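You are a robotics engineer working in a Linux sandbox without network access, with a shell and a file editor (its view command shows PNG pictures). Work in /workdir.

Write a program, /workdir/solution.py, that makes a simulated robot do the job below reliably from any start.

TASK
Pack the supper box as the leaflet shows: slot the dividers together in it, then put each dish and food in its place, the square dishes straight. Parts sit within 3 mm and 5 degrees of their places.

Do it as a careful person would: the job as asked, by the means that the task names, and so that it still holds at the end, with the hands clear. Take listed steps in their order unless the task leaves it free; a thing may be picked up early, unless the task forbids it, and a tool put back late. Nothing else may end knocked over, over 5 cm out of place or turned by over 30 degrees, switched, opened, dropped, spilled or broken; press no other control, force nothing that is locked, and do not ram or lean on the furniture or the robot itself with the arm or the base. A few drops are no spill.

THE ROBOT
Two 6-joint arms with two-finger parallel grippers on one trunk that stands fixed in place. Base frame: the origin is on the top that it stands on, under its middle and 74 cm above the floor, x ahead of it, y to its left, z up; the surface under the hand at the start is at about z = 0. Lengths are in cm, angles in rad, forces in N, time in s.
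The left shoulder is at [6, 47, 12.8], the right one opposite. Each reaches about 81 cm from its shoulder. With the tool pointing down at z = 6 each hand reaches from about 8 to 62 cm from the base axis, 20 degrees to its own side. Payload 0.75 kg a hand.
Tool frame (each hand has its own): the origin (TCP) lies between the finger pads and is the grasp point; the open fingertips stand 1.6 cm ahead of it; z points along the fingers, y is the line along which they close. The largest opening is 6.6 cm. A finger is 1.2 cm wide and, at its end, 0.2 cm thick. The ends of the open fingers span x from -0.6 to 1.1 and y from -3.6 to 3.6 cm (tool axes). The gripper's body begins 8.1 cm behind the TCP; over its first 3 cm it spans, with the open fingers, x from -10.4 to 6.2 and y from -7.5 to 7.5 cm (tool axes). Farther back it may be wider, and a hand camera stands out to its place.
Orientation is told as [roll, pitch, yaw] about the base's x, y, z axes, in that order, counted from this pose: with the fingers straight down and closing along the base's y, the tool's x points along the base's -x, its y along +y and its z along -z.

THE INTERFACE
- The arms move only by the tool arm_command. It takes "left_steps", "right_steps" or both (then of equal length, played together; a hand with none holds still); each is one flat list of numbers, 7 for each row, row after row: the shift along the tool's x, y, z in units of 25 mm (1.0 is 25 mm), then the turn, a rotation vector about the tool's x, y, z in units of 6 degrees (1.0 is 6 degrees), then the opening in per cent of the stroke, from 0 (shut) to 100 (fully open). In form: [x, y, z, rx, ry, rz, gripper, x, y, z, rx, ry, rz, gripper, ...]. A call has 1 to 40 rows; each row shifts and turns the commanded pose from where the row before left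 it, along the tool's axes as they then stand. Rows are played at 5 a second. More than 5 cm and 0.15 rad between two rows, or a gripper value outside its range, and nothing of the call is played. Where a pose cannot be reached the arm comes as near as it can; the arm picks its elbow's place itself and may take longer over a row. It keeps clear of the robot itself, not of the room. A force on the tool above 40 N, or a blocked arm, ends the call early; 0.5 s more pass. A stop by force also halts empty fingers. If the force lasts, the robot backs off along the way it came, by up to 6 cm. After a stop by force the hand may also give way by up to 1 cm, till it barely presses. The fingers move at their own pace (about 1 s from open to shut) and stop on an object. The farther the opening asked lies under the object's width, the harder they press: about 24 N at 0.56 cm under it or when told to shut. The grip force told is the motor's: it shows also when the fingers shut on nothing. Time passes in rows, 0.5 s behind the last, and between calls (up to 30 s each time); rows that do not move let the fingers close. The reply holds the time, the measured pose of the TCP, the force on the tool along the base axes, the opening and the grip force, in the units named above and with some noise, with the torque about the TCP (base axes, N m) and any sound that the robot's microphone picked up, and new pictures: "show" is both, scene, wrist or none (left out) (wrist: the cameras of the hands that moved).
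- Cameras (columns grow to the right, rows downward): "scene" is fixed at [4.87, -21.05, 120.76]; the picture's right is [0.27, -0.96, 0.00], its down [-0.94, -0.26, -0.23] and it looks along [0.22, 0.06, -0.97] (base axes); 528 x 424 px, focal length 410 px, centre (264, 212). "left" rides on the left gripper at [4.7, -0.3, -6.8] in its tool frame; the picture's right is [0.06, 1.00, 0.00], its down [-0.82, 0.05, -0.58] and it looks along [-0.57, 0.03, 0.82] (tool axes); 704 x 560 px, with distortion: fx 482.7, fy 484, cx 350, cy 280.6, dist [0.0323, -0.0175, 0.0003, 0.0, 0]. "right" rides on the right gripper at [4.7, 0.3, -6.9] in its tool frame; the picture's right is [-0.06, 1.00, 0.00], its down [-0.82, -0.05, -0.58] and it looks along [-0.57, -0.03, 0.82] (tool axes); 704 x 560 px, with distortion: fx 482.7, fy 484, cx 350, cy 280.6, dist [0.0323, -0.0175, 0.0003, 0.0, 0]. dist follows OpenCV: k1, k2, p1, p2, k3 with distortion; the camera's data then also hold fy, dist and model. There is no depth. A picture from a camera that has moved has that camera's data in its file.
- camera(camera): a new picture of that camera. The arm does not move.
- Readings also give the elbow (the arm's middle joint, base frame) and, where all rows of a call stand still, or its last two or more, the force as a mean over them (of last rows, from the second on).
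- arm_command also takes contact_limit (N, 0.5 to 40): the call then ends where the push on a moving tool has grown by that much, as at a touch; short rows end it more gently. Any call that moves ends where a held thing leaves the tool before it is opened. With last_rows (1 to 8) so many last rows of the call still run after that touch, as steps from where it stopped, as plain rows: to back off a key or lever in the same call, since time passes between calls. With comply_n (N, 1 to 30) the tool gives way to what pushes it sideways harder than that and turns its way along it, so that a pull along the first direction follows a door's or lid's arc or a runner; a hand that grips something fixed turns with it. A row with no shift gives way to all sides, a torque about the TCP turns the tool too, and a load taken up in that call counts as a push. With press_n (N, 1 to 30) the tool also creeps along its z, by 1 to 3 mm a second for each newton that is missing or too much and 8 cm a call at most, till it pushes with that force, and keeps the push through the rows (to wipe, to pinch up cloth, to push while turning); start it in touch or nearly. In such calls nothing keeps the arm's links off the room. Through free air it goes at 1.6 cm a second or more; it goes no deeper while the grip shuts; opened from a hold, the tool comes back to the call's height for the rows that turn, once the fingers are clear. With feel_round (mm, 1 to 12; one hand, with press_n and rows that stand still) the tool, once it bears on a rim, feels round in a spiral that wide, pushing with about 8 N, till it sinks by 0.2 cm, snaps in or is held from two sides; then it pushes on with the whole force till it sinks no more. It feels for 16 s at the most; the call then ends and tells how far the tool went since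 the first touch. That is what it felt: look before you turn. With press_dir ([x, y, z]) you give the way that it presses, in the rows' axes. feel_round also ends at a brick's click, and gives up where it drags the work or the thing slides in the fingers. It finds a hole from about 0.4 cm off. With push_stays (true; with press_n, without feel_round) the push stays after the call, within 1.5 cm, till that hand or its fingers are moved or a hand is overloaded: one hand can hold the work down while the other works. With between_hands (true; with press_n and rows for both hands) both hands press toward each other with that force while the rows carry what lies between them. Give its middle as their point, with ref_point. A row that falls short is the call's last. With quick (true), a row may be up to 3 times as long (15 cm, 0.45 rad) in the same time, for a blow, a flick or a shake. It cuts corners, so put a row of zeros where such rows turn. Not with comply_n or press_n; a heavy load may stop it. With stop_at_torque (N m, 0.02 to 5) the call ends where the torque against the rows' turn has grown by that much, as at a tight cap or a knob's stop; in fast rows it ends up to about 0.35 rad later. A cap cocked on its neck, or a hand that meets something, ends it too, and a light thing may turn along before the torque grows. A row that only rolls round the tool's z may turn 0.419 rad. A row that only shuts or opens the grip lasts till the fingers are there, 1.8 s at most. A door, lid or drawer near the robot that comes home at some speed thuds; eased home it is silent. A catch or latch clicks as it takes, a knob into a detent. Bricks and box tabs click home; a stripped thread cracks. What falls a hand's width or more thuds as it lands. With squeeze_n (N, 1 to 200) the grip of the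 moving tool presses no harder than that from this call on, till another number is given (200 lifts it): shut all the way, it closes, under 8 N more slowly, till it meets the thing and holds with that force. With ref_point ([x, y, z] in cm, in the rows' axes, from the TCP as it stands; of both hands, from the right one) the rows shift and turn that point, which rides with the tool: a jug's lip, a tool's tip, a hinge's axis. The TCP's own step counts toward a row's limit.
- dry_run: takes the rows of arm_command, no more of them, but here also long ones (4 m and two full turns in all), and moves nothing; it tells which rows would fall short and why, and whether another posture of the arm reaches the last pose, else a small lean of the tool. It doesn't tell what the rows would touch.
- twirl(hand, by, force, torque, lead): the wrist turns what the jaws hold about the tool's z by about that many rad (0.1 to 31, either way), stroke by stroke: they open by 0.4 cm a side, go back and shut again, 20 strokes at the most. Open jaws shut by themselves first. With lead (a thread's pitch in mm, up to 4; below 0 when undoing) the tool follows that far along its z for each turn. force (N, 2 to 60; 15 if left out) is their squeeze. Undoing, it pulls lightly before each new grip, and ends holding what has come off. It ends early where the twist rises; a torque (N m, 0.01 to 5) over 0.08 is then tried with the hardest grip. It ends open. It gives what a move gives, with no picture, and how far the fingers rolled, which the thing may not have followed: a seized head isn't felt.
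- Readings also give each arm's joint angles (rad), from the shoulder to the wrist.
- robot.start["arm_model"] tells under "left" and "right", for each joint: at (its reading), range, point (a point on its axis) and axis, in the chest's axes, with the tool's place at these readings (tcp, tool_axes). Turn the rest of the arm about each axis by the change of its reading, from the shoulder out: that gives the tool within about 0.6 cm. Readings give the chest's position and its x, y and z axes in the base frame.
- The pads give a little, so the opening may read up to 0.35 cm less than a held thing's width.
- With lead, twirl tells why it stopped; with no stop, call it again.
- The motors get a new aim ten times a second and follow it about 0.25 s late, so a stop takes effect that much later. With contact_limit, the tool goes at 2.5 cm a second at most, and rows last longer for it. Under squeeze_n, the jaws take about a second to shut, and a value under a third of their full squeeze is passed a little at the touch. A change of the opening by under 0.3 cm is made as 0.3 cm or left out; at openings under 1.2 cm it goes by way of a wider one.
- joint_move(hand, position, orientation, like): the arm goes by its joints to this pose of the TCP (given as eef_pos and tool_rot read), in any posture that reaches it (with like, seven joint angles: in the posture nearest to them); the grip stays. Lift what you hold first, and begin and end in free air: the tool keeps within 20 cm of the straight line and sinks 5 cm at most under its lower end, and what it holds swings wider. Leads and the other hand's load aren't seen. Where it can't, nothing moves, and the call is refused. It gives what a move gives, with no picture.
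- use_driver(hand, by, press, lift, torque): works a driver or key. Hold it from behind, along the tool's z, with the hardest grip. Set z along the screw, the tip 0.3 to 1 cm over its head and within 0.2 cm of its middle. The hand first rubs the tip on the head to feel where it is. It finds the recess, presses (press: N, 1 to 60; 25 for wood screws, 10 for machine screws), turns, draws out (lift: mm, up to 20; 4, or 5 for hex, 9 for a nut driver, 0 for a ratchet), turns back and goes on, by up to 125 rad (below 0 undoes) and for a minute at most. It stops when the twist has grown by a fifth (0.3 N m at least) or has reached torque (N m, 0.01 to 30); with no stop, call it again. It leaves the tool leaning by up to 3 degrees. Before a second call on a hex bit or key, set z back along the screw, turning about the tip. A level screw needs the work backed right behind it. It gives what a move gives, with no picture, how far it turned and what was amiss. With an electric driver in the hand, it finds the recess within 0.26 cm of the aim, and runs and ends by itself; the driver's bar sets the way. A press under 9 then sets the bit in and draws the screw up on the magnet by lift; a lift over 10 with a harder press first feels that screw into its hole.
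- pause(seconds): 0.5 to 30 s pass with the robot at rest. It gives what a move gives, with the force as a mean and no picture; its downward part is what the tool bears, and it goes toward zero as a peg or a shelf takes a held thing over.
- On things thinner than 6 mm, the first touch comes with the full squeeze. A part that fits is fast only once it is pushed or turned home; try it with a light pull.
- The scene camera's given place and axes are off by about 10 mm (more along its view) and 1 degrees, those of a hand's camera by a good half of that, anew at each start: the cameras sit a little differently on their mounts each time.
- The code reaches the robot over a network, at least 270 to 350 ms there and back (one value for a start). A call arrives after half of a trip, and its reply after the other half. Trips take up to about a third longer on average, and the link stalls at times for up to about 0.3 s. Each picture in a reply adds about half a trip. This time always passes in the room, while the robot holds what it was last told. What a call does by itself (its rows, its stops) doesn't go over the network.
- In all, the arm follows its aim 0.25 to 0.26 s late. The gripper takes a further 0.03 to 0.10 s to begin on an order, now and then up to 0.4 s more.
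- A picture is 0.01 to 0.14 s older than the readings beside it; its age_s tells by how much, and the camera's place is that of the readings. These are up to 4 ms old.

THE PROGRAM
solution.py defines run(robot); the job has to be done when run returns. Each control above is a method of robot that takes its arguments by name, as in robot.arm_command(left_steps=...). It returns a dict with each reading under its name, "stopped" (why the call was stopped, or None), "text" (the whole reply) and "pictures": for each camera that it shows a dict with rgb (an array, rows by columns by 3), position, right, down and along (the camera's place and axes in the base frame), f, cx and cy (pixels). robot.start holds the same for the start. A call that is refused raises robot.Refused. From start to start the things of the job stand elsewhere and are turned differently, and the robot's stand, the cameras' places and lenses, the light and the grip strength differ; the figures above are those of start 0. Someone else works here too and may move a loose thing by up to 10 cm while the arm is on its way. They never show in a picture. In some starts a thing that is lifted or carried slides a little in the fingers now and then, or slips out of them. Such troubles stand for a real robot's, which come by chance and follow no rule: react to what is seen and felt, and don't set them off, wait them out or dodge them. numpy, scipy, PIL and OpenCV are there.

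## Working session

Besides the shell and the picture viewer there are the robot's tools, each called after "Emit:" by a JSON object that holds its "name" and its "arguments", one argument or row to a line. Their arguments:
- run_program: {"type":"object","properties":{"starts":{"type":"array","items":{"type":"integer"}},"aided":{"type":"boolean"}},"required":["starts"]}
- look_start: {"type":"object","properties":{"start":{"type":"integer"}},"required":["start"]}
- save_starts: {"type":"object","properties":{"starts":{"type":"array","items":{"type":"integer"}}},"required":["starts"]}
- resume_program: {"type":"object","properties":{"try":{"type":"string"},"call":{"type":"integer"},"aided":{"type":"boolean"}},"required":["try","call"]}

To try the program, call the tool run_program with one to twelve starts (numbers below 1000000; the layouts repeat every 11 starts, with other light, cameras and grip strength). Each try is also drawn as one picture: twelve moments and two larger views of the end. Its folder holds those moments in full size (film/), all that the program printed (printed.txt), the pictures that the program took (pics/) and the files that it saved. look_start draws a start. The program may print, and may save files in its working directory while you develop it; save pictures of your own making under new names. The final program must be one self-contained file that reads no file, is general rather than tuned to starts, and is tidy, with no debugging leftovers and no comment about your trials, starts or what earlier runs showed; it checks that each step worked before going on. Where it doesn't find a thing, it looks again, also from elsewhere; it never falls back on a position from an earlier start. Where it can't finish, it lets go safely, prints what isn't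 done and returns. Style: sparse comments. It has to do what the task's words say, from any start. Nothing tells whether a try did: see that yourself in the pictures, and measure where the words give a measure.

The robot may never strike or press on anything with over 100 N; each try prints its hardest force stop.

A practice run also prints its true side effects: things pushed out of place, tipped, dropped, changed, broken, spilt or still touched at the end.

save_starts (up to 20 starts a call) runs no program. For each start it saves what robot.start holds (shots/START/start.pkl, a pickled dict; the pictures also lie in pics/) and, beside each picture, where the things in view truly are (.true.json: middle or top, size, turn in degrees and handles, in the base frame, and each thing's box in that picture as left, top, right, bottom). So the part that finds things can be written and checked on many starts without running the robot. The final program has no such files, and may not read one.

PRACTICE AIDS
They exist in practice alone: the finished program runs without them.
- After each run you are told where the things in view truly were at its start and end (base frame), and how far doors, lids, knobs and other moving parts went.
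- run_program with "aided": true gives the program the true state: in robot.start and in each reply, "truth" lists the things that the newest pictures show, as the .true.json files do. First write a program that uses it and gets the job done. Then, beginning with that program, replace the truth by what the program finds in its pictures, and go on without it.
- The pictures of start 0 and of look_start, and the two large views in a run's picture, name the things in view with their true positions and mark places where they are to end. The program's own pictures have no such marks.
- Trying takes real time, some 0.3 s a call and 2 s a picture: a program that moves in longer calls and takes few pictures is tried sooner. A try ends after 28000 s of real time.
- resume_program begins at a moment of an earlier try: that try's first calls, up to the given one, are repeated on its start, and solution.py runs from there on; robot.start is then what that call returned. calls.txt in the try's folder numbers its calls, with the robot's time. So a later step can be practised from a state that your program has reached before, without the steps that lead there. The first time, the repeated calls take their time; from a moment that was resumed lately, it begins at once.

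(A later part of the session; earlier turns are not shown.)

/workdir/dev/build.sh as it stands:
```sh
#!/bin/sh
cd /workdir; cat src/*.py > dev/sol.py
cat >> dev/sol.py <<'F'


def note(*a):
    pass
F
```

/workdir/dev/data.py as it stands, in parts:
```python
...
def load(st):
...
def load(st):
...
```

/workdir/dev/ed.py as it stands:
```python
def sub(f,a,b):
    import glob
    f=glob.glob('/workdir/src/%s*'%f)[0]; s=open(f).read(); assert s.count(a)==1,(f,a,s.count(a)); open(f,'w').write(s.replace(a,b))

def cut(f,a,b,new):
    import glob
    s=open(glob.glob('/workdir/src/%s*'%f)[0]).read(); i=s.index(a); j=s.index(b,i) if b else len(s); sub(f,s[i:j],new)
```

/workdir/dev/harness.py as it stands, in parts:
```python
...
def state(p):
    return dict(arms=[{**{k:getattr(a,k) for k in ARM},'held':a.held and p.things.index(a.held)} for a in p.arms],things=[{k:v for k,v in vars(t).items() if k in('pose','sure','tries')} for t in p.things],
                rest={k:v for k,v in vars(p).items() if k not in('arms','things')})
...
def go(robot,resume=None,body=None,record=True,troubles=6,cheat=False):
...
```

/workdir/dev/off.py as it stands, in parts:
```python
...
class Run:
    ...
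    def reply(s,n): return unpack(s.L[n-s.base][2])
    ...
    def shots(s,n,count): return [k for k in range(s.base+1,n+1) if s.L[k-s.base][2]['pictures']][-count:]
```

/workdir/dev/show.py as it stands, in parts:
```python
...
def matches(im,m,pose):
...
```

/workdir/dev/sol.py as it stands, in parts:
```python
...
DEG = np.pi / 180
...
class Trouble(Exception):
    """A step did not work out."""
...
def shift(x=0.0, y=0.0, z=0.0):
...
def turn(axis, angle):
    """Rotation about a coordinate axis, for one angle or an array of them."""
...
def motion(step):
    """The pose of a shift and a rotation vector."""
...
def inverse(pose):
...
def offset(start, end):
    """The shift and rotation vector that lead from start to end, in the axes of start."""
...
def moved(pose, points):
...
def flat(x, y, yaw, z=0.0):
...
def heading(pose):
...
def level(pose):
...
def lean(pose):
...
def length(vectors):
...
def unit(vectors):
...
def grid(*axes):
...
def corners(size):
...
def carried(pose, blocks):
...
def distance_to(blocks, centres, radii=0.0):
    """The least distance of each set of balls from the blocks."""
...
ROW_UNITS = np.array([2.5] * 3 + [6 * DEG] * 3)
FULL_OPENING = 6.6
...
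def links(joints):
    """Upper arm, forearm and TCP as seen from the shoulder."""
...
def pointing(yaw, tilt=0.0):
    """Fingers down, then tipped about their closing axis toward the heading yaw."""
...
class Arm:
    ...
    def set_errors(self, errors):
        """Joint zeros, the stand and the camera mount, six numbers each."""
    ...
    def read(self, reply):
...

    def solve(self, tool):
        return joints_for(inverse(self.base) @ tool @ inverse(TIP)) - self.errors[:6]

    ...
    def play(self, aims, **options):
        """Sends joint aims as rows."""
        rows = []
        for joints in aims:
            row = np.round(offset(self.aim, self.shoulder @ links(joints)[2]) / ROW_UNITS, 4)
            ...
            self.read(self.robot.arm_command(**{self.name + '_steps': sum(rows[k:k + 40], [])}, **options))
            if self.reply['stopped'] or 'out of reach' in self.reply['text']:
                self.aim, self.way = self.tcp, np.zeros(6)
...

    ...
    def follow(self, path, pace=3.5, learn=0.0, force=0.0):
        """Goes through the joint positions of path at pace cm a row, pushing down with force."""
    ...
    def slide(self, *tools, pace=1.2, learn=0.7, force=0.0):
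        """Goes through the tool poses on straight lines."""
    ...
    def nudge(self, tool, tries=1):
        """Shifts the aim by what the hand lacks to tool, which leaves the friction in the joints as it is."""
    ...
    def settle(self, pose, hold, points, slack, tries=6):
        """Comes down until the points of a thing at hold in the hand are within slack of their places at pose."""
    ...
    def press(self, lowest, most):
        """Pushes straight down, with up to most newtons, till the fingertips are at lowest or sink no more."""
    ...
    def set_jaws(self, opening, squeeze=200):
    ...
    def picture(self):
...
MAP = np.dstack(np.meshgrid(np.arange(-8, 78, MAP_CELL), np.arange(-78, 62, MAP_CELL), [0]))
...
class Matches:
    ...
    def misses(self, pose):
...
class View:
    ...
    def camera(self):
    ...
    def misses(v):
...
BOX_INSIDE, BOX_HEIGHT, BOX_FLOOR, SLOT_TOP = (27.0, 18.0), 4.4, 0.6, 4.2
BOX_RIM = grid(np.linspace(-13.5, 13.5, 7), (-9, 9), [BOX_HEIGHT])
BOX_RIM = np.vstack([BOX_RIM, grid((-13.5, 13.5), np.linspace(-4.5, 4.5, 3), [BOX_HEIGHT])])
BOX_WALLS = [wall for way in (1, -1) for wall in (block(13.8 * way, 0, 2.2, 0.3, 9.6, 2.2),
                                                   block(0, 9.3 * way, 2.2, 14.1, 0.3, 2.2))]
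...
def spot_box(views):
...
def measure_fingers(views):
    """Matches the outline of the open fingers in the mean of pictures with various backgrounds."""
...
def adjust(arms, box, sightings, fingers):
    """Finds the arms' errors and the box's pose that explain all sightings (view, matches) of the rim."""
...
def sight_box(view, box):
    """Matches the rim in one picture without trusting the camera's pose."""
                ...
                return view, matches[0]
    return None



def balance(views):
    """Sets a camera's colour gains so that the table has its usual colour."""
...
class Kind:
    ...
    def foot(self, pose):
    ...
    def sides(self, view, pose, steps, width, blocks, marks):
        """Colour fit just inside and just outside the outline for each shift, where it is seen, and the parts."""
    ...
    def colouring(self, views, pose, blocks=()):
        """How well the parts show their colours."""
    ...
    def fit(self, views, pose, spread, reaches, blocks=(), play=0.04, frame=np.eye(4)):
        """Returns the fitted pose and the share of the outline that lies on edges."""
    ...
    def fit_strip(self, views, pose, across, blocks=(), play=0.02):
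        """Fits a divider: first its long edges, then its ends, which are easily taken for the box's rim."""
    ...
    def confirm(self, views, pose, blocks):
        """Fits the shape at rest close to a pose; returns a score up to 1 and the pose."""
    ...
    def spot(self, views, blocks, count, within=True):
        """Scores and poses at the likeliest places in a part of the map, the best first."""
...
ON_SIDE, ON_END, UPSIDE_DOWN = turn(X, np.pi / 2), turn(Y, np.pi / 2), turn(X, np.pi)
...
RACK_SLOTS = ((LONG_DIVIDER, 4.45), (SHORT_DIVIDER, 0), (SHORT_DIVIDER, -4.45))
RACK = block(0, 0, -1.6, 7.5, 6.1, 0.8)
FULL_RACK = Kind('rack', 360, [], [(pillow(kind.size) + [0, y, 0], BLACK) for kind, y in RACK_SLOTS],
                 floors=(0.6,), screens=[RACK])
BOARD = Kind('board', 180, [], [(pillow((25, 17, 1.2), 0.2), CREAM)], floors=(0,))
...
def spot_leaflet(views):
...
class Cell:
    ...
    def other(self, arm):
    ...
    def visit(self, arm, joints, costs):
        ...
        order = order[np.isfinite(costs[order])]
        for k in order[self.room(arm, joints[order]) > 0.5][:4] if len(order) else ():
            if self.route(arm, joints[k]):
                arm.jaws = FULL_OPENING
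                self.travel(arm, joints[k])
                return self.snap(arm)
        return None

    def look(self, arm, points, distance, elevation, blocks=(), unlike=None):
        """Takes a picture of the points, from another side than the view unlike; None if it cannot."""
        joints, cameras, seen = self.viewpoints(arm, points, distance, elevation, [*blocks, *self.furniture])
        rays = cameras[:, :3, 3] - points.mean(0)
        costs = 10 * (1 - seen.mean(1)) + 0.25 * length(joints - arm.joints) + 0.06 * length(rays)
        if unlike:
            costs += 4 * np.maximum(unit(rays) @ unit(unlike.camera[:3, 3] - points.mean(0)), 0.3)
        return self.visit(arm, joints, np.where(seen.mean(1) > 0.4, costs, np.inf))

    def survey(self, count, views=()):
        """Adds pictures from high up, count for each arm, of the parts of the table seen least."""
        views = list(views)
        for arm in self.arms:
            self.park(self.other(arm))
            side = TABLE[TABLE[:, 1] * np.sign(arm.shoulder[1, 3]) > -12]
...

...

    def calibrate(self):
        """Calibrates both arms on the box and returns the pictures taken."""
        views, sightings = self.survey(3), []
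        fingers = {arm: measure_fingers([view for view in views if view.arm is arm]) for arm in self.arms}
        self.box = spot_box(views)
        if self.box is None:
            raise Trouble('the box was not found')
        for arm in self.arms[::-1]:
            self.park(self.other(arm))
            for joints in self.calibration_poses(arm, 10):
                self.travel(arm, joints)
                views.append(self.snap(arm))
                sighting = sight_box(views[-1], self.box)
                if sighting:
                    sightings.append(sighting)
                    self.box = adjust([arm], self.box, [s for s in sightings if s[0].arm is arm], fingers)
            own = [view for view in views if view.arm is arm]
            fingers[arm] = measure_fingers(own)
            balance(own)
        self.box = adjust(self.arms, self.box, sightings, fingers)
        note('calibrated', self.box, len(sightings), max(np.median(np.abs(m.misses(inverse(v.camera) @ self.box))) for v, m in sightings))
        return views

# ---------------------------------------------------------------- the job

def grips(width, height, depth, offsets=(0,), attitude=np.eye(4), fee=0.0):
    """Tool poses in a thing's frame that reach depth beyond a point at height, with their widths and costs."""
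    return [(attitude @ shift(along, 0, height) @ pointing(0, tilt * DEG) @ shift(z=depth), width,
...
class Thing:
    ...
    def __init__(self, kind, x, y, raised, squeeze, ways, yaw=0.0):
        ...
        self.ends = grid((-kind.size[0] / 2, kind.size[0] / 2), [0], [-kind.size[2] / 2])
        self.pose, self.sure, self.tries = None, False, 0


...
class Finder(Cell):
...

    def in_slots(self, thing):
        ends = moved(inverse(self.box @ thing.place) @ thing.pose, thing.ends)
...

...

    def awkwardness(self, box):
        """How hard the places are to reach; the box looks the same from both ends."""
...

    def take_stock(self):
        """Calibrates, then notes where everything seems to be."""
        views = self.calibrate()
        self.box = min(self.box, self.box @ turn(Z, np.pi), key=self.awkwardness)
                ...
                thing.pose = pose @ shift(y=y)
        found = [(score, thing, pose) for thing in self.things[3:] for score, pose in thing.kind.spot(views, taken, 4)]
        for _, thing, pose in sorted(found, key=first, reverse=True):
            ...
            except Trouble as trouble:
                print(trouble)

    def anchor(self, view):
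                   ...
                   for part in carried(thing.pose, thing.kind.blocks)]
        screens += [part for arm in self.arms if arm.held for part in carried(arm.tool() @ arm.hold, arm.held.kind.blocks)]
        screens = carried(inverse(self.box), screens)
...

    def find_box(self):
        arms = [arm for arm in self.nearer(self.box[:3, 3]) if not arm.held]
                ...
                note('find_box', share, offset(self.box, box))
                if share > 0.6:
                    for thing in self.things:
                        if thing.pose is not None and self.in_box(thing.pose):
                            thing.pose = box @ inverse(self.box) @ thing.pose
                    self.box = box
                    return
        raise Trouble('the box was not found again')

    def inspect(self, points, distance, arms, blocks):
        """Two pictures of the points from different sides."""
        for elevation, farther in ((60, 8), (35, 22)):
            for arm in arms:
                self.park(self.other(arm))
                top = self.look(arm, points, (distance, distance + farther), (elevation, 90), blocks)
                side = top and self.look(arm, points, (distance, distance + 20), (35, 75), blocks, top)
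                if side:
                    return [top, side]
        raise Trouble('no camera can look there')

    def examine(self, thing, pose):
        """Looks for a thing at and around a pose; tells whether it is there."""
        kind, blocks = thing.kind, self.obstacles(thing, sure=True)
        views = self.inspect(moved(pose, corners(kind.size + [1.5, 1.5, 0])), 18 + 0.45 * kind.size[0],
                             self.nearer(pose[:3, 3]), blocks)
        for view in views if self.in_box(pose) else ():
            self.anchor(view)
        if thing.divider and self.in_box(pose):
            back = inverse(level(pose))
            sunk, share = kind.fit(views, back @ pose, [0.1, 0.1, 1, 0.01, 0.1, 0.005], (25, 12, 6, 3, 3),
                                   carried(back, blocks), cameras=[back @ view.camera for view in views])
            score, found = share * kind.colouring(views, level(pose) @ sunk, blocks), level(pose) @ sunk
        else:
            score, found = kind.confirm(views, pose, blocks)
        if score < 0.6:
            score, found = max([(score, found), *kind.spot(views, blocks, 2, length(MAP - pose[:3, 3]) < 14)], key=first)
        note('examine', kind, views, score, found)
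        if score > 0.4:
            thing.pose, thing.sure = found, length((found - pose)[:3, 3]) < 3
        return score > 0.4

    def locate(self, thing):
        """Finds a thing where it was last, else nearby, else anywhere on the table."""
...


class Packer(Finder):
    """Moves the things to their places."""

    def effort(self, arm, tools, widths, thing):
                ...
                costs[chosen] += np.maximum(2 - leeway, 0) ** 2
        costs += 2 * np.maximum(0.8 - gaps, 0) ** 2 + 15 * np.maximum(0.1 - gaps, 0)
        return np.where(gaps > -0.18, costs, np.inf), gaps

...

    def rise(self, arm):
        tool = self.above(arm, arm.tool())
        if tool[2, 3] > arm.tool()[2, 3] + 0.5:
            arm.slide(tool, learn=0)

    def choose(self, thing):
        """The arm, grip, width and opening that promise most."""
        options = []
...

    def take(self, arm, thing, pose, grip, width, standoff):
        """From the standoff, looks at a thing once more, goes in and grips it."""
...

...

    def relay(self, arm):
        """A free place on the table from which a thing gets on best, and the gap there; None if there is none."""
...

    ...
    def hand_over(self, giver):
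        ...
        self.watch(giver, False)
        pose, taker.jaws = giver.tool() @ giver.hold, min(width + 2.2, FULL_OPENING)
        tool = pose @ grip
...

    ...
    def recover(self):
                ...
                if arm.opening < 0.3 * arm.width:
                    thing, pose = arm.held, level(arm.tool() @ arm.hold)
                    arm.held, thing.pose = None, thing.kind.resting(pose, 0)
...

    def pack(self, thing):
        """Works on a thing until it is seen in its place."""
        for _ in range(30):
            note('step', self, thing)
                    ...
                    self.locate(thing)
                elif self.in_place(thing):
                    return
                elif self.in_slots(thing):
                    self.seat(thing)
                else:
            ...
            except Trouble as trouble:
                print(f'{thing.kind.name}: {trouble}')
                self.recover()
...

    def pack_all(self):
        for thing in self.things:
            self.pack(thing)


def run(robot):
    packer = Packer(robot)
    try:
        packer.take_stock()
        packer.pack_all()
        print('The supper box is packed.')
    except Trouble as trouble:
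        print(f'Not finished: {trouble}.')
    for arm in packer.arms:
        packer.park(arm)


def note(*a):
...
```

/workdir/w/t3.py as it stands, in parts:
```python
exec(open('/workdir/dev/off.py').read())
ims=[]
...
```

View /workdir/w/m.jpg

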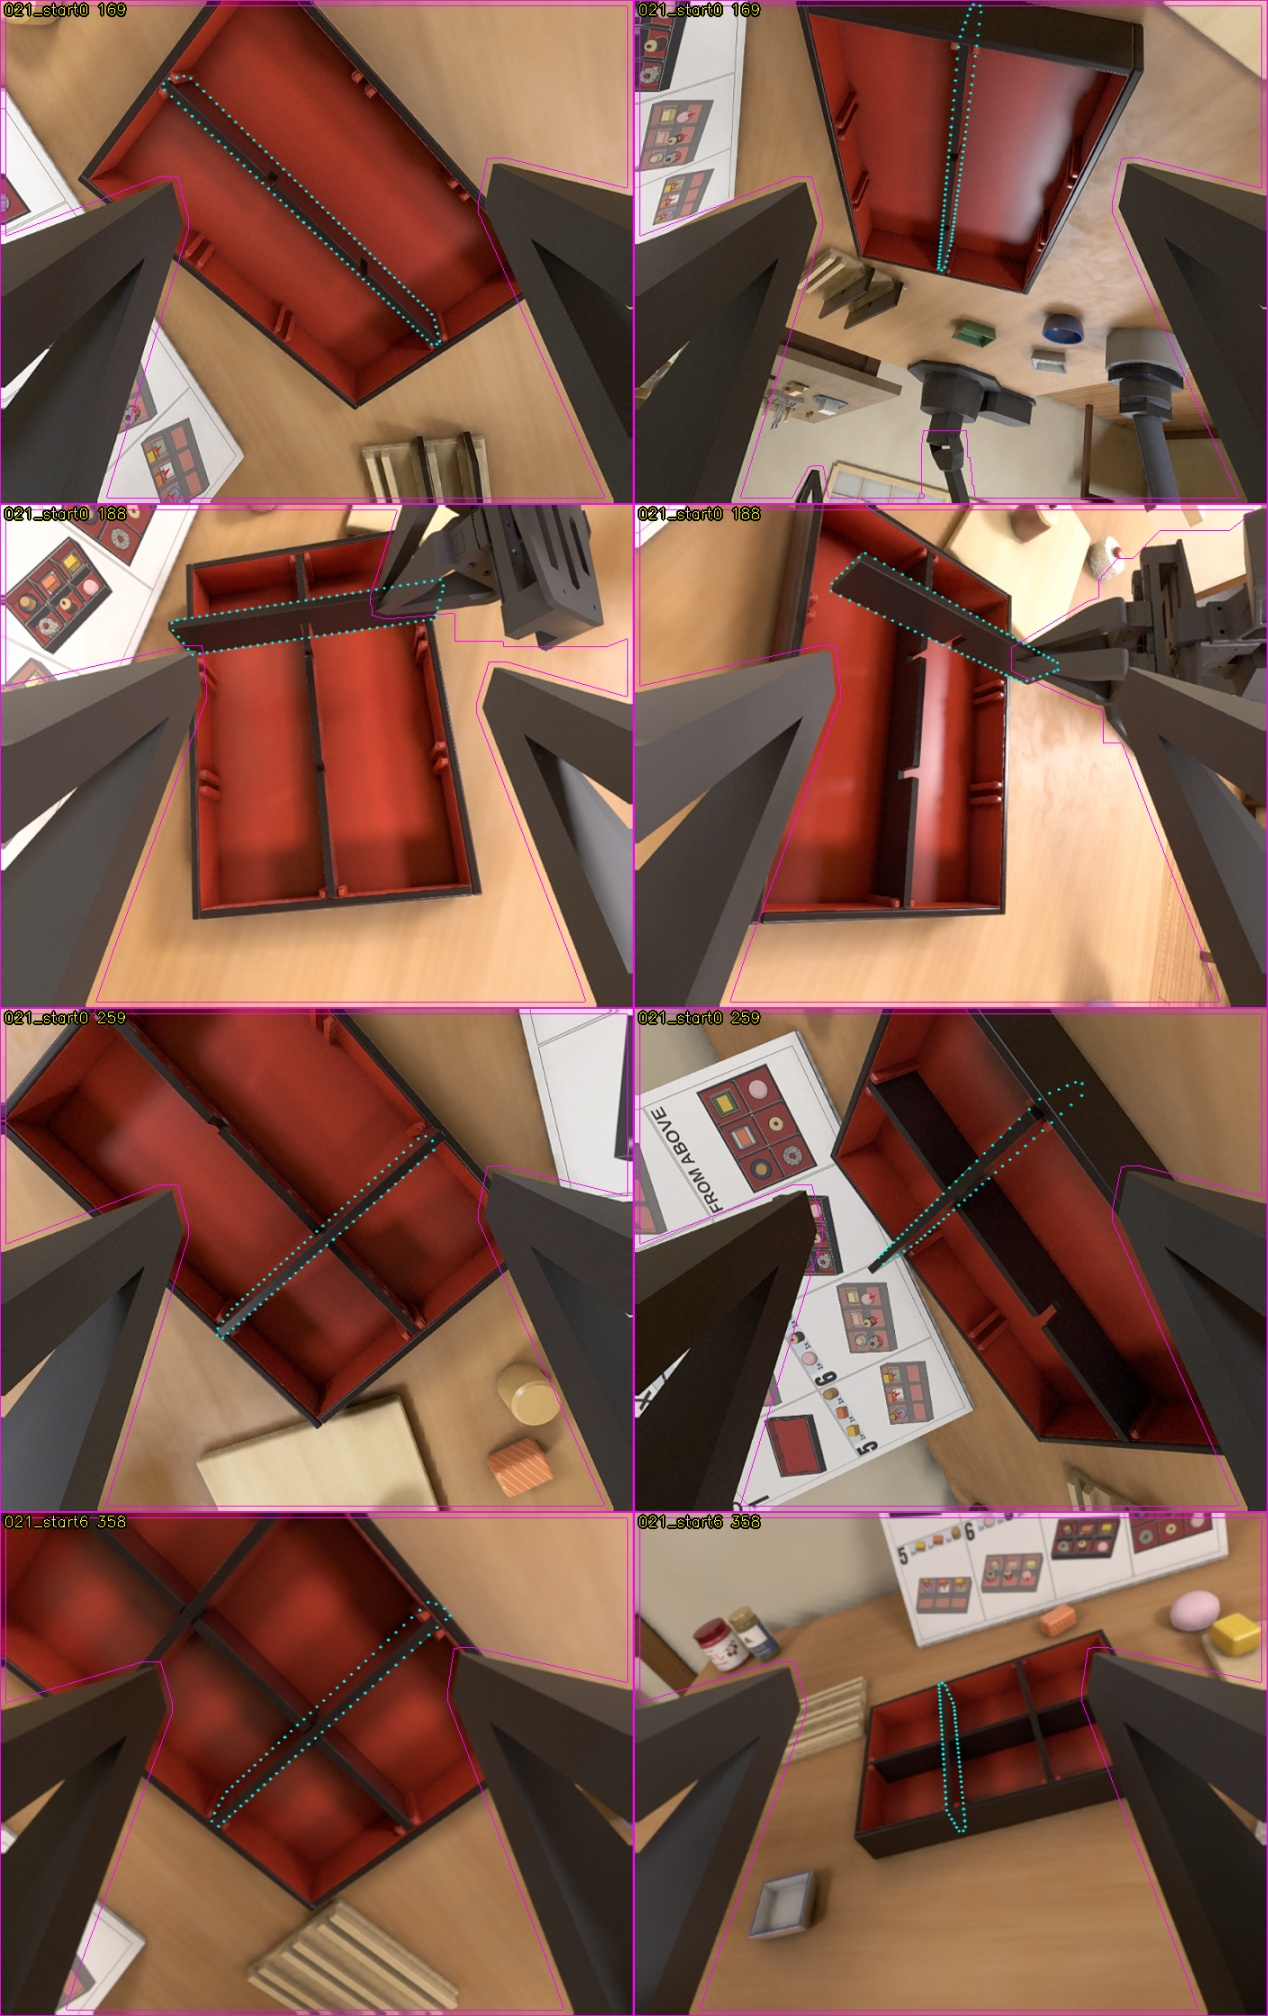

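```bash
cd /workdir; cat > w/e6.py <<'E'
import sys; sys.path.insert(0,'/workdir/dev')
from ed import *
sub('20','''    def solve(self, tool):''','''    def load(self):
        return self.tool() @ self.hold

    def solve(self, tool):''')
sub('40',"BOX_RIM = grid(np.l","SLOT_DEPTH = SLOT_TOP - BOX_FLOOR\nBOX_RIM = grid(np.l")
sub('40',"    return None\n\n\n\ndef balance","    return None\n\n\ndef balance")
cut('60','''        for k in order[self.room''','''    def survey''','''        for k in order[self.room(arm, joints[order]) > 0.5][:4] if len(order) else ():
            way = self.route(arm, joints[k])
            if way:
                arm.jaws = FULL_OPENING
                try:
                    arm.follow(way, 4.0)
                    return self.snap(arm)
                except Trouble as trouble:
                    print(f'Looking round: {trouble}.')
        return None

    def look(self, arm, points, distance, elevation, blocks=(), unlike=None, axis=np.zeros(3)):
        """Takes a picture of the points, from another side (of axis) than the view unlike; None if it cannot."""
        joints, cameras, seen = self.viewpoints(arm, points, distance, elevation, [*blocks, *self.furniture])
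        rays, across = cameras[:, :3, 3] - points.mean(0), np.eye(3) - np.outer(axis, axis)
        costs = 10 * (1 - seen.mean(1)) + 0.25 * length(joints - arm.joints) + 0.06 * length(rays)
        if unlike:
            costs += 4 * np.maximum(unit(rays @ across) @ unit((unlike.camera[:3, 3] - points.mean(0)) @ across), 0.3)
        return self.visit(arm, joints, np.where(seen.mean(1) > 0.4, costs, np.inf))

''')
cut('60','''    def calibrate(self):''',None,'''    def calibrate(self):
        """Calibrates both arms on the box and returns the pictures taken, or None if they do not agree."""
        for arm in self.arms:
            arm.set_errors(np.zeros(18))
        views, sightings = self.survey(3), []
        fingers = {arm: measure_fingers([view for view in views if view.arm is arm]) for arm in self.arms}
        self.box = spot_box(views)
        if self.box is None:
            return None
        for arm in self.arms[::-1]:
            self.park(self.other(arm))
            own = []
            for joints in self.calibration_poses(arm, 10):
                for view in filter(None, [self.visit(arm, joints[None], np.zeros(1))]):
                    views.append(view)
                    own += filter(None, [sight_box(view, self.box)])
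                    self.box = adjust([arm], self.box, own, fingers) if own else self.box
            if len(own) < 6:
                return None
            sightings += own
            fingers[arm] = measure_fingers([view for view in views if view.arm is arm])
            balance([view for view in views if view.arm is arm])
        self.box = adjust(self.arms, self.box, sightings, fingers)
        misfits = [np.median(np.abs(matches.misses(inverse(view.camera) @ self.box))) for view, matches in sightings]
        note('calibrated', self.box, len(sightings), max(misfits))
        return views if sorted(misfits)[-2] < 2 else None
''')
cut('70','''    def in_slots(self''','''    def awkwardness''','''    def slotted(self, thing, pose):
        """For each end of a divider at a pose, whether it is in its slot."""
        ends = np.abs(moved(inverse(self.box @ thing.place) @ pose, thing.ends) - thing.ends * [0, 0, 1])
        near = np.abs(ends - thing.ends[1] * [1, 0, 0]) < [1, 0.35, SLOT_DEPTH - 0.2]
        return near.all(1) & thing.divider & (lean(pose) < 20 * DEG)

    def in_place(self, thing):
        """What has been put right more often is judged by limits nearer to those of the task."""
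        step, slack = self.miss(thing), min(0.14 + 0.035 * thing.tries, 0.29)
        note('miss', thing.kind.name, step[:3], step[3:] / DEG, thing.tries)
        if thing.divider:
            return self.slotted(thing, thing.pose).all() and moved(thing.pose, thing.ends)[:, 2].max() < BOX_FLOOR + slack
        return (length(step[:2]) < slack and abs(step[2]) < 0.4 and length(step[3:5]) < 12 * DEG
                and abs(step[5]) * bool(thing.kind.period) < 16 * slack * DEG)

''')
cut('70','''        views = self.calibrate()''','''        found = [(score''','''        views = self.calibrate() or self.calibrate() or self.calibrate()
        if not views:
            raise Trouble('the arms could not be calibrated on the box')
        self.box = min(self.box, self.box @ turn(Z, np.pi), key=self.awkwardness)
        leaflet, share = spot_leaflet(views)
        if share < 0.6:
            views = self.survey(3, views)
            leaflet, share = spot_leaflet(views)
        note('leaflet', leaflet, share)
        stand = carried(leaflet, LEAFLET_STAND)
        if share > 0.4:
            self.furniture = stand + PANTRY_CORNERS
        taken = [(self.box, np.array([14.4, 9.9, BOX_HEIGHT]))] + stand + POLE + STANDS
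        for _, pose in BOARD.spot(views, taken, 2)[:1]:
            self.fixtures += carried(pose, BOARD.blocks)
        for score, pose in FULL_RACK.spot(views, taken, 4)[:1]:
            note('rack', pose, score)
            self.fixtures += carried(pose, [RACK])
            taken += carried(pose, FULL_RACK.blocks)
            for thing, (_, y) in zip(self.things, RACK_SLOTS):
                thing.pose = pose @ shift(y=y)
''')
sub('70',"                print(trouble)\n","                print(f'Taking stock: {trouble}.')\n")
sub('70',"carried(arm.tool() @ arm.hold, arm.held","carried(arm.load(), arm.held")
sub('70','''    def find_box(self):''','''    def as_read(self, view, pose):
        """Where a pose in the box lies by the readings of the arm that took the picture."""
        if self.in_box(pose):
            self.anchor(view)
        return inverse(view.correction) @ pose

    def move_box(self, box):
        for thing in self.things:
            if thing.pose is not None and self.in_box(thing.pose):
                thing.pose = box @ inverse(self.box) @ thing.pose
        self.box = box

    def find_box(self):''')
cut('70','''                if share > 0.6:
                    for thing''','''    def locate(self''','''                if share > 0.6:
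                    return self.move_box(box)
        raise Trouble('the box was not found again')

    def inspect(self, points, distance, arms, blocks, axis=np.zeros(3)):
        """Two pictures of the points from different sides."""
        for elevation, farther in ((60, 8), (35, 22)):
            for arm in arms:
                self.park(self.other(arm))
                top = self.look(arm, points, (distance, distance + farther), (elevation, 90), blocks)
                side = top and self.look(arm, points, (distance, distance + 20), (35, 75), blocks, top, axis)
                if side:
                    return [top, side]
        raise Trouble('no camera can look there')

    def examine(self, thing, pose):
        """Looks for a thing at and around a pose; tells whether it is there."""
        kind, blocks, boxed = thing.kind, self.obstacles(thing, sure=True), self.in_box(pose)
        views = self.inspect(moved(pose, corners(kind.size + [1.5, 1.5, 0])), 18 + 0.45 * kind.size[0],
                             self.nearer(pose[:3, 3]), blocks, pose[:3, 0] * thing.divider)
        for view in views if boxed else ():
            self.anchor(view)
        if self.slotted(thing, pose).any():
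            upright = flat(*pose[:2, 3], heading(pose), pose[2, 3]) @ turn(Y, -np.arcsin(pose[2, 0]))
            found, share = kind.fit_strip(views, upright, 0.1, blocks)
            score = share * kind.colouring(views, found, blocks)
        else:
            score, found = kind.confirm(views, pose, blocks)
        if score < (0.5 if boxed else 0.75):
            score, found = max([(score, found), *kind.spot(views, blocks, 2, length(MAP - pose[:3, 3]) < 14)], key=first)
        note('examine', kind, views, score, found)
        if score < 0.4 or distance_to(carried(self.box, BOX_WALLS), found[None, :3, 3]) < 0.2:
            return False
        thing.pose, thing.sure = found, length((found - pose)[:3, 3]) < 3
        drift = np.mean([offset(self.box, inverse(view.correction) @ self.box) for view in views], 0)
        self.move_box(self.box @ flat(*drift[[0, 1, 5]] / 2))
        return True

''')
cut('80','''    def rise(self''','''    def choose(self''','''    def rise(self, arm):
        """Lifts a hand, but not with a divider that is in a slot: that would lift the box."""
        tool = self.above(arm, arm.tool())
        if tool[2, 3] > arm.tool()[2, 3] + 0.5 and not (arm.held and self.slotted(arm.held, arm.load()).any()):
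            arm.slide(tool, learn=0)

''')
sub('80',"        costs += 2 * np.maximum(0.8 - gaps, 0)","        costs += 4 * np.maximum(0.8 - gaps, 0)")
cut('80','''    def take(self''','''    def relay(self''','''    def take(self, arm, thing, pose, grip, width, standoff, doubt=0.4):
        """From the standoff, looks at a thing once more, goes in and grips it."""
        kind, view = thing.kind, self.snap(arm)
        spread = [0.1 if thing.divider else doubt, doubt, 0.05, 0.01, 0.01, doubt / kind.radius]
        seen, share = kind.fit([view], pose, spread, (30, 14, 6, 3, 3), self.obstacles(thing), 0, level(pose))
        note('take', kind, view, share, kind.colouring([view], seen), seen, offset(pose, seen))
        if share < 0.4 or kind.colouring([view], seen) < 0.3:
            raise Trouble(f'the {kind.name} was not where it had been')
        if doubt < 0.1 or not kind.period:
            seen = shift(*(seen - pose)[:3, 3] * (doubt > 0.1)) @ pose
        arm.settle(standoff @ seen @ grip, np.eye(4), corners((1, width, 0)), 0.15)
        arm.nudge(seen @ grip, 3)
        arm.set_jaws(0, thing.squeeze)
        note('gripped', arm.opening, width, offset(seen @ grip, arm.tool()))
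        if abs(arm.opening - width + 0.1) > min(0.6, 0.7 * width):
            arm.set_jaws(min(width + 1.5, FULL_OPENING))
            raise Trouble(f'the {kind.name} was not gripped well')
        # The pads centre the thing along their closing line only.
        arm.hold = shift(*offset(arm.tool(), seen @ grip)[:3] * [1, 0, 1]) @ inverse(grip)
        arm.held, arm.width, thing.pose = thing, width, None

    def pick(self, thing):
        thing.sure, boxed = False, self.in_box(thing.pose)
        arm, grip, width, opening = self.choose(thing)
        self.park(self.other(arm))
        arm.jaws = opening
        self.travel(arm, arm.solve(self.above(arm, thing.pose @ grip)))
        pose = self.as_read(self.snap(arm), thing.pose) if boxed else thing.pose
        standoff = shift(z=moved(pose, thing.kind.points)[:, 2].max() + 1 - (pose @ grip)[2, 3])
        arm.slide(standoff @ pose @ grip)
        self.take(arm, thing, pose, grip, width, standoff, 0.08 if boxed else 0.4)
        self.rise(arm)

    def release(self, arm, gap):
        thing = arm.held
        arm.held, thing.pose = None, arm.load()
        thing.tries += self.in_box(thing.pose) and not thing.divider
        arm.set_jaws(min(arm.width + 0.4 + np.clip(gap, 0, 1), FULL_OPENING))

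    def gauge(self, arm):
        """Measures with an arm's own camera how a thing sits in its hand; returns the picture."""
        kind, view = arm.held.kind, self.snap(arm)
        seen, share = kind.fit([view], arm.load(), [0.3, 0.1, 0.2, 0.02, 0.1, 0.03], (40, 20, 10, 5, 3, 3),
                               play=0, frame=arm.tool())
        note('gauge', kind, view, share, seen, (inverse(arm.tool()) @ seen - arm.hold)[:3, 3], offset(arm.load(), seen)[3:] / DEG)
        if share > 0.4:
            arm.hold = inverse(arm.tool()) @ seen
        return view

    def watch(self, arm, anchored):
        """Measures with the other arm's camera how a thing sits in the hand."""
        thing, kind, pose = arm.held, arm.held.kind, arm.load()
        blocks = self.obstacles(thing) * anchored
        points = np.vstack([moved(pose, kind.hull * [1, 1, 0.9])] + [moved(self.box, BOX_RIM)] * anchored)
        views = self.inspect(points, 20 + 0.3 * kind.size[0], [self.other(arm)], [], pose[:3, 0] * thing.divider)
        if anchored:
            for view in views:
                self.anchor(view)
            seen, share = kind.fit_strip(views, pose, 0.5, blocks)
        else:
            seen, share = kind.fit(views, pose, [0.5, 0.5, 0.4, 0.05, 0.05, 0.03], (30, 14, 6, 3, 3), play=0.1)
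        note('watch', kind, views, share, seen, offset(pose, seen)[:3], offset(pose, seen)[3:] / DEG)
        if share < 0.4:
            raise Trouble(f'the {kind.name} cannot be seen in the hand')
        arm.hold = inverse(arm.tool()) @ seen

    def put(self, arm, place, gap):
        thing, kind = arm.held, arm.held.kind
        self.park(self.other(arm))
        self.travel(arm, arm.solve(self.above(arm, place @ inverse(arm.hold))))
        aim = self.as_read(self.gauge(arm), place)
        arm.slide(shift(z=BOX_HEIGHT + 0.7 - kind.foot(aim)) @ aim @ inverse(arm.hold))
        arm.settle(shift(z=0.4) @ aim, arm.hold, corners(kind.size * [0.7, 0.7, 0]), [0.07, 0.07, 0.2])
        arm.nudge(aim @ inverse(arm.hold), 2)
        note('put', offset(aim, arm.load()))
        self.release(arm, gap)
        thing.pose = place
        self.rise(arm)

    def insert(self, arm, place):
        """Works a divider into the mouths of its slots while the other arm looks on."""
        thing, mouth = arm.held, shift(z=SLOT_DEPTH - 0.4) @ place
        if not self.slotted(thing, arm.load()).any():
            self.travel(arm, arm.solve(self.above(arm, place @ inverse(arm.hold))))
            arm.slide(shift(z=2.2) @ mouth @ inverse(arm.hold))
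            self.watch(arm, True)
            arm.settle(shift(z=1) @ mouth, arm.hold, thing.ends, [0.05, 0.09, 0.2])
            arm.nudge(mouth @ inverse(arm.hold), 2)
        for play in (0.15, 0.25, 0.35):
            shakes = [flat(x, y, yaw / thing.ends[1, 0]) for x, y, yaw in play * SHAKES]
            arm.slide(*mouth @ shakes @ inverse(arm.hold), learn=0, force=4)
            note('shaken', moved(inverse(place) @ arm.load(), thing.ends) - thing.ends, arm.reply[arm.name + '_ft_force'])
            self.watch(arm, True)
            note('ends', moved(inverse(place) @ arm.load(), thing.ends) - thing.ends)
            if self.slotted(thing, arm.load()).all():
                arm.press(arm.tool()[2, 3] - 0.6, 14)
                self.release(arm, 1)
                return self.rise(arm)
        raise Trouble(f'the {thing.kind.name} did not enter its slots')

    def seat(self, thing):
        """Pushes a divider home with both fingertips on its edge, where it stands highest."""
        pose = self.box @ thing.place
        slope = thing.pose[2, 0] * np.sign(thing.pose[:3, 0] @ pose[:3, 0])
        along = np.clip(slope * 2 * thing.ends[1, 0] ** 2, -3.2, 3.2)
        tools = pose @ shift(along, 0, SLOT_DEPTH / 2) @ np.array(
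            [pointing(yaw * DEG, tilt * DEG) for yaw in (90, -90) for tilt in range(-45, 46, 5)])
        costs = np.array([self.effort(arm, shift(z=0.5) @ tools, FULL_OPENING, thing)[0] + 10 * (1 + tools[:, 2, 2])
                          for arm in self.arms])
        which, best = cheapest(costs)
        arm, thing.sure = self.arms[which], False
        note('seat', along, costs.min(), arm.name, lean(tools[best] @ UPSIDE_DOWN) / DEG)
        if np.isinf(costs.min()):
            raise Trouble(f'the edge of the {thing.kind.name} is out of reach')
        proud = thing.pose[2, 3] - pose[2, 3] + max(slope * (along + way * FULL_OPENING / 2) for way in (1, -1))
        self.park(self.other(arm))
        arm.jaws = FULL_OPENING
        self.travel(arm, arm.solve(self.above(arm, shift(z=proud) @ tools[best] @ shift(z=-2))))
        tool = self.as_read(self.snap(arm), tools[best])
        arm.settle(shift(z=proud + 0.7) @ tool, np.eye(4), corners((0, FULL_OPENING, 0)), 0.15)
        arm.nudge(shift(z=proud - 0.1) @ tool)
        arm.press(tool[2, 3] - 0.5, 30)
        thing.pose = shift(z=np.clip(arm.tool()[2, 3] - tool[2, 3], 0, SLOT_DEPTH - 0.5)) @ pose
        thing.tries += 1
        self.rise(arm)

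''')
sub('80','''
class Packer(Finder):''','''
SHAKES = np.array([(1, 0, 0), (-1, 0, 0), (0, 1, 0), (0, -1, 0), (0, 0, 1), (0, 0, -1), (0, 0, 0)])


class Packer(Finder):''')
sub('80',"giver.tool() @ giver.hold, min(","giver.load(), min(")
sub('80',"level(arm.tool() @ arm.hold)","level(arm.load())")
sub('80',"elif self.in_slots(thing):","elif self.slotted(thing, thing.pose).all():")
sub('80',"                print(f'{thing.kind.name}: {trouble}')","                print(f'Packing the {thing.kind.name}: {trouble}.')")
cut('80','''    def pack_all''',None,'''    def pack_all(self):
        """Packs everything, then goes over it again until nothing needs a touch."""
        for thing in self.things:
            self.pack(thing)
            thing.done = True
        for _ in range(3):
            touches = 0
            for thing in self.things:
                thing.sure = thing.done = False
                thing.tries += 1
                touches -= thing.tries
                self.pack(thing)
                thing.done = True
                touches += thing.tries
            if not touches:
                break
''')
sub('70',"        self.pose, self.sure, self.tries = None, False, 0","        self.pose, self.sure, self.done, self.tries = None, False, False, 0")
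E
python3 w/e6.py; sed -i "s/k in('pose','sure','tries')/k in('pose','sure','tries','done')/" dev/harness.py; sh dev/build.sh; cat w/t3.py; cat w/tplan.py
```

```text
exec(open('/workdir/dev/off.py').read())
ims=[]
for name in sys.argv[1:]:
    r=Run(name); p=r.packer(1); n=int(open(r.dir+'/log.txt').readline().split()[0])
    views=[r.view(p,k) for k in r.shots(n,99)]
    steps = grid(np.arange(50, 78, 1.5), np.arange(-40, 30, 1.5), [0]); t0=time.time()
    c, pose = max((LEAFLET.contrast(views, LEAFLET.resting(turn(Z, yaw * DEG), 0.2), steps, 1.2) for yaw in range(-115, -64, 5)), key=first)
    t1=time.time()-t0
    vs = sorted(views, key=lambda view: -LEAFLET.contrast([view], pose, np.zeros((1, 3)), 1.2)[0])[:5]
    p2, share = LEAFLET.fit(vs, pose, [2, 2, 0, 0, 0, 0.1], (25, 12, 6, 3), play=0.1)
    T=r.L[n][2]['truth']; T=[t for k in range(n) for t in r.L[k][2].get('truth') or [] if t['name']=='leaflet'][:1]
    print(name,round(c,2),round(t1),pose[:3,3],heading(pose)/DEG,round(share,2),p2[:3,3],heading(p2)/DEG,T[0]['centre'] if T else '',T[0]['yaw'] if T else '',[round(LEAFLET.contrast([v], p2, np.zeros((1, 3)), 1.2)[0],2) for v in vs])
    if name.endswith('2'): ims=[harness.overlay(v,LEAFLET,p2) for v in vs]+[harness.overlay(vs[0],LEAFLET,pose)]
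mont(ims,'w/m.jpg',3,.6)
exec(open('/workdir/dev/data.py').read())
import pickle
NAMES={v:k for k,v in KINDS.items()}; NAMES.update({LONG_DIVIDER:'long divider',SHORT_DIVIDER:'short divider'})
for st in map(int,sys.argv[1:]):
    class R: start=pickle.load(open(f'/workdir/shots/{st}/start.pkl','rb'))
    D=pickle.load(open(sorted(glob.glob(f'/workdir/runs/*_start{st}/views.pkl'))[-1],'rb')); T=D['things']; c=Packer(R); c.box=D['box']
    for a,e in zip(c.arms,D['errors']): a.set_errors(e); a.joints=PARKED
    c.box=min(c.box,c.box@turn(Z,np.pi),key=c.awkwardness)
    P=lambda t:flat(*t['centre'][:2],t['yaw']*DEG,t['centre'][2])@(turn(Y,np.pi/2) if t['tilt']>60 else np.eye(4))
    L=[t for t in T if t['name']=='leaflet'][0]
    c.furniture=carried(P(L),[(shift(y=-2.65) @ turn(X, 62 * DEG) @ shift(z=-2), np.array([21.2, 15, 2.1])),block(0, 4, -3, 21.2, 6, 10)])+PANTRY_CORNERS
    c.fixtures=carried(P([t for t in T if t['name']=='food board'][0]),BOARD.blocks)+carried(shift(z=1.6)@P([t for t in T if t['name']=='divider rack'][0]),[RACK])
    used=[]
    for th in c.things:
        t=[t for t in sorted(T,key=lambda t:-t['centre'][0]) if t['name']==NAMES[th.kind] and not any(t is u for u in used)][0]; used.append(t); th.pose=P(t); th.sure=True
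    s=''; t0=time.time()
    for th in c.things:
        s+=' | '+th.kind.name[:6]
        try:
          for it in range(5):
            if not any(a.held for a in c.arms):
                arm,grip,w,op=c.choose(th); arm.held,arm.hold,arm.width,arm.opening=th,inverse(grip),w,w; s+=' %s%d'%(arm.name[0].upper(),round(lean(grip@UPSIDE_DOWN)/DEG))
                if th.divider: s+='@%.0f'%abs(grip[0,3])
                if op-w<.8: s+='(o%.1f)'%(op-w)
            places=c.box@th.place@th.spins; costs,gaps=c.effort(arm,places@inverse(arm.hold),arm.width,th); b=costs.argmin()
            if costs[b]<c.onward(th)[1]+1: s+=' c%.1f'%costs[b]+(' g%.2f'%gaps[b] if gaps[b]<.3 else ''); th.pose=places[b]; arm.held=None; break
            spot=None if th.divider else c.relay(arm)
            if spot: th.pose=spot[0]; arm.held=None; s+=' T(%.0f,%.0f)'%tuple(th.pose[:2,3])
            else:
                q,grip,w=c.meeting(arm); arm.held=None; arm=c.other(arm); arm.held,arm.hold,arm.width,arm.opening=th,inverse(grip),w,w; s+=' H%d@%.0f'%(round(lean(grip@UPSIDE_DOWN)/DEG),abs(grip[0,3]))
        except Trouble as e:
            s+=' !!'+str(e)
            for a in c.arms: a.held=None
            th.pose=c.box@th.place
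    print(st,'%.0fs'%(time.time()-t0),s,flush=True)Traceback (most recent call last):
  File "/workdir/w/e6.py", line 295, in <module>
    cut('80','''    def pack_all''',None,'''    def pack_all(self):
    ~~~^^^^^^^^^^^^^^^^^^^^^^^^^^^^^^^^^^^^^^^^^^^^^^^^^^^^^^^^^^^^
            """Packs everything, then goes over it again until nothing needs a touch."""
            ^^^^^^^^^^^^^^^^^^^^^^^^^^^^^^^^^^^^^^^^^^^^^^^^^^^^^^^^^^^^^^^^^^^^^^^^^^^^
    ...<13 lines>...
                    break
                    ^^^^^
    ''')
    ^^^^
  File "/workdir/dev/ed.py", line 7, in cut
    s=open(glob.glob('/workdir/src/%s*'%f)[0]).read(); i=s.index(a); j=s.index(b,i) if b else len(s); sub(f,s[i:j],new)
                                                         ~~~~~~~^^^
ValueError: substring not found
```

```bash
cd /workdir; cat > src/90_run.py <<'E'

    def pack_all(self):
        """Packs everything, then goes over it again until nothing needs a touch."""
        for thing in self.things:
            self.pack(thing)
        for _ in range(3):
            for thing in self.things:
                thing.tries += 1
            if not any([self.pack(thing) for thing in self.things]):
                break

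    def let_go(self, arm):
        """Sets down what an arm still holds and folds it away."""
        if arm.held and not self.slotted(arm.held, arm.load()).any():
            spot = self.relay(arm)
            if spot:
                self.put(arm, *spot)
            else:
                arm.press(0, 8)
        if arm.held:
            self.release(arm, 1)
        self.rise(arm)
        self.park(arm)


def run(robot):
    packer = Packer(robot)
    try:
        packer.take_stock()
        packer.pack_all()
        print('The supper box is packed.')
    except Trouble as trouble:
        print(f'Giving up: {trouble}. Not in place:', ', '.join(thing.kind.name for thing in packer.things if not thing.done))
    for arm in packer.arms:
        try:
            packer.let_go(arm)
        except Trouble as trouble:
            print(f'The {arm.name} arm is not folded away: {trouble}.')
E
cat > w/e7.py <<'E'
import sys; sys.path.insert(0,'/workdir/dev')
from ed import *
sub('70',"        self.pose, self.sure, self.tries = None, False, 0","        self.pose, self.sure, self.done, self.tries = None, False, False, 0")
sub('80','''        """Works on a thing until it is seen in its place."""
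''','''        """Works on a thing until it is seen in its place; tells whether it needed a touch."""
        tries, thing.sure, thing.done = thing.tries, thing.sure and not thing.done, False
''')
sub('80','''                elif self.in_place(thing):
                    return
''','''                elif self.in_place(thing):
                    thing.done = True
                    return thing.tries > tries
''')
cut('20','''        rows = []
        for joints in aims:''','''            if self.reply['stopped']''','''        for k in range(0, len(aims), 40):
            aim, steps = self.aim, []
            for joints in aims[k:k + 40]:
                row = np.round(offset(aim, self.shoulder @ links(joints)[2]) / ROW_UNITS, 4)
                aim = aim @ motion(row * ROW_UNITS)
                steps += [*row.tolist(), round(float(np.clip(self.jaws / FULL_OPENING, 0, 1)) * 100, 1)]
            try:
                self.read(self.robot.arm_command(**{self.name + '_steps': steps}, **options))
            except self.robot.Refused as refusal:
                raise Trouble(f'a move of the {self.name} arm was refused ({refusal})') from refusal
            self.aim = aim
''')
E
python3 w/e7.py; sh dev/build.sh; cat dev/rec.py; cat > w/t3.py <<'E'
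exec(open('/workdir/dev/off.py').read())
for name in sys.argv[1:]:
    r=Run(name); p=r.packer(1); n=int(open(r.dir+'/log.txt').readline().split()[0])
    views=[r.view(p,k) for k in r.shots(n,99)]; t0=time.time()
    p2,share=spot_leaflet(views)
    T=[t for k in range(n) for t in r.L[k][2].get('truth') or [] if t['name']=='leaflet'][:1]
    print(name,round(time.time()-t0),round(share,2),p2[:3,3],heading(p2)/DEG,T[0]['centre'] if T else '',T[0]['yaw'] if T else '')
E
python3 w/t3.py 021_start0 021_start2 021_start6 021_start8 021_start9; python3 w/tplan.py 0 1 2 3 4 5 6 7 8 9 10
```

```text
"""dev wrapper: records calls and replies"""
import pickle, numpy as np, cv2, time, os
def pack(r):
    r=dict(r); r['pictures']={k:{**p,'rgb':cv2.imencode('.png',p['rgb'])[1]} for k,p in (r.get('pictures') or {}).items()}; return r
def unpack(r):
    r=dict(r); r['pictures']={k:{**p,'rgb':cv2.imdecode(p['rgb'],1)} for k,p in r['pictures'].items()}; return r
class Rec:
    def __init__(s,robot,name='rec.pkl'):
        s.robot=robot; s.start=robot.start; s.Refused=robot.Refused; s.f=open(name,'wb'); s.n=0; s.truth={}; s.note(robot.start)
        pickle.dump(('start',{},pack(robot.start)),s.f)
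    def note(s,r):
        s.last=r
        for t in r.get('truth') or []: s.truth[t['name']]=t
    def __getattr__(s,name):
        if name.startswith('__'): raise AttributeError(name)
        def call(**k):
            r=getattr(s.robot,name)(**k); s.n+=1; s.note(r); pickle.dump((name,k,pack(r)),s.f); s.f.flush(); return r
        return call
def load(path):
    out=[]
    with open(path,'rb') as f:
        while True:
            try: out.append(pickle.load(f))
            except (EOFError,pickle.UnpicklingError): return out
class End(BaseException): pass
class Replay:
    class Refused(Exception): pass
    def __init__(s,path,strict=True):
        s.L=load(path); s.start=unpack(s.L[0][2]); s.n=0; s.strict=strict; s.truth={}; s.note(s.start)
    note=Rec.note
    def __getattr__(s,name):
        if name.startswith('__'): raise AttributeError(name)
        def call(**k):
            s.n+=1
            if s.n>=len(s.L): raise End('end of record')
            nm,kk,r=s.L[s.n]
            if nm!=name or set(kk)!=set(k): raise End(f'diverged at {s.n}: {name} {list(k)} vs {nm} {list(kk)}')
            if s.strict:
                for a in k:
                    if a.endswith('_steps') and (len(k[a])!=len(kk[a]) or np.abs(np.array(k[a])-kk[a]).max()>.15): raise End(f'rows differ at {s.n}')
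            r=unpack(r); s.note(r); return r
        return call
021_start0 2 0.8 [ 65.82 -12.85  13.3 ] -89.92279526794367 [65.6, -13.1, 13.3] -90.0
021_start2 2 0.92 [ 65.56 -12.5   13.3 ] -92.13605793236403 [65.2, -13.3, 13.3] -93.0
021_start6 2 0.93 [ 70.01 -14.17  13.3 ] -88.6517953877 [70.2, -14.3, 13.3] -89.0
021_start8 2 0.93 [66.45  7.06 13.3 ] -89.84047083548677 [66.0, 7.0, 13.3] -90.0
021_start9 2 0.85 [68.47  0.93 13.3 ] -93.63833681062572 [68.2, 0.2, 13.3] -94.0
0 2s  | long d L40@2 c0.5 | short  R40@5 c1.3 | short  R40@3 c0.4 | green  L0 T(22,2) R0 c1.9 g0.12 | white  L0 T(13,-6) R0 c1.9 g0.12 | blue b R0 c0.1 | omelet R0 c0.1 | salmon R0 c0.0 | radish R0 c0.8 | bean s R0 c0.8 | soy po R0 c0.1 | rice c R0 c0.3
1 2s  | long d L15@0 c0.4 | short  L30@3 c0.5 | short  L15@3 c0.1 | green  L0 c1.9 g0.12 | white  L0 c2.6 g0.12 | blue b L0 T(14,0) R0 c0.2 | omelet R30 c1.3 | salmon R15 c0.3 | radish R0 c0.8 | bean s R15 T(12,2) L0 c1.0 | soy po R30 c0.6 | rice c R15 c1.6 g0.19
2 1s  | long d R40@7 c0.1 | short  L15@3 c0.6 | short  L30@3 c0.4 | green  R0 c1.9 g0.12 | white  R15 c3.2 g0.04 | blue b L15 c0.8 | omelet R0 c0.1 | salmon R0 c0.0 | radish R15 c0.8 | bean s R0 c0.6 | soy po R30 c0.1 | rice c R0 c0.3
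3 2s  | long d L40@2 c0.5 | short  L40@3 c0.5 | short  L15@3 c0.5 | green  L15 T(25,5) R0 c1.9 g0.12 | white  R15 c3.3 g0.04 | blue b R15 c0.4 | omelet R15(o0.6) c0.2 | salmon R0 c0.0 | radish R150 c1.2 g0.25 | bean s R0 c0.6 | soy po R30 c0.1 | rice c R0 c0.3
4 2s  | long d L30@0 c0.4 | short  L30@3 c0.4 | short  L15@3 c0.1 | green  L15 T(10,7) R0 c1.9 g0.12 | white  L0 T(14,11) R15 c3.3 g0.04 | blue b R15 c0.4 | omelet R0 c0.1 | salmon R0 c0.0 | radish R15 c0.8 | bean s R0 c0.6 | soy po R0 c0.0 | rice c R0 c0.4
5 2s  | long d L30@2 c0.3 | short  R30@3 c0.1 | short  R30@3 c0.0 | green  L0 c2.7 g0.12 | white  L30 T(12,-4) R0 c1.9 g0.12 | blue b R0 c0.1 | omelet R0 c0.1 | salmon R0 c0.0 | radish R0 c0.8 | bean s R15 c1.7 g0.16 | soy po R0 c0.0 | rice c R0 c0.3
6 2s  | long d L15@2 c0.2 | short  L0@3 H40@3 c0.1 | short  L15@3 c0.2 | green  L0 c1.9 g0.12 | white  L0 T(13,0) R0 c1.9 g0.12 | blue b L0 T(15,-0) R0 c0.1 | omelet R0 c0.4 | salmon R15 c1.8 g0.14 | radish R0 c0.8 | bean s R15 c1.9 g0.16 | soy po R15 c0.1 | rice c R0 c0.3
7 2s  | long d L15@2 c0.5 | short  L40@3 c1.2 | short  L15@3 c0.2 | green  L0 c2.0 g0.12 | white  L50 T(9,8) R0 c1.9 g0.12 | blue b R0 c0.1 | omelet R0 c0.2 | salmon R15 c0.1 | radish R0 c0.8 | bean s R0 c0.8 | soy po R0 c0.0 | rice c R0 c0.3
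8 2s  | long d L0@0 c0.0 | short  L0@3 c0.0 | short  L0@3 c0.1 | green  L0 c1.9 g0.12 | white  L0 c1.9 g0.12 | blue b L0 c0.1 | omelet L30 c0.3 | salmon R15 T(14,-7) L0 c0.0 | radish R15 c1.5 | bean s R0 c1.1 | soy po R0 c0.2 | rice c R0 c0.4
9 1s  | long d L15@0 c0.2 | short  L0@3 c0.1 | short  L15@3 c0.1 | green  L15 c5.5 g-0.06 | white  L0 c2.0 g0.12 | blue b L0 c0.1 | omelet R0 T(12,-1) L15 c0.4 | salmon R40 c1.1 | radish R15 c1.1 | bean s R15 c3.2 g0.09 | soy po R15 c0.1 | rice c R0 c0.3
10 2s  | long d L40@0 c0.6 | short  R30@5 c0.9 | short  L30@3 c0.6 | green  L40 T(11,-7) R0 c1.9 g0.12 | white  L0 T(12,2) R0 c1.9 g0.12 | blue b R15 c0.4 | omelet R0 c0.1 | salmon R0 c0.0 | radish R0 c0.8 | bean s R0 c0.6 | soy po R0 c0.0 | rice c R0 c0.4
```

```bash
cd /workdir; cat > solution.py <<'E'
import sys; sys.path.insert(0,'/workdir/dev')
import harness
def run(robot): harness.go(robot,troubles=14)
E
```

```text
(no output)
```

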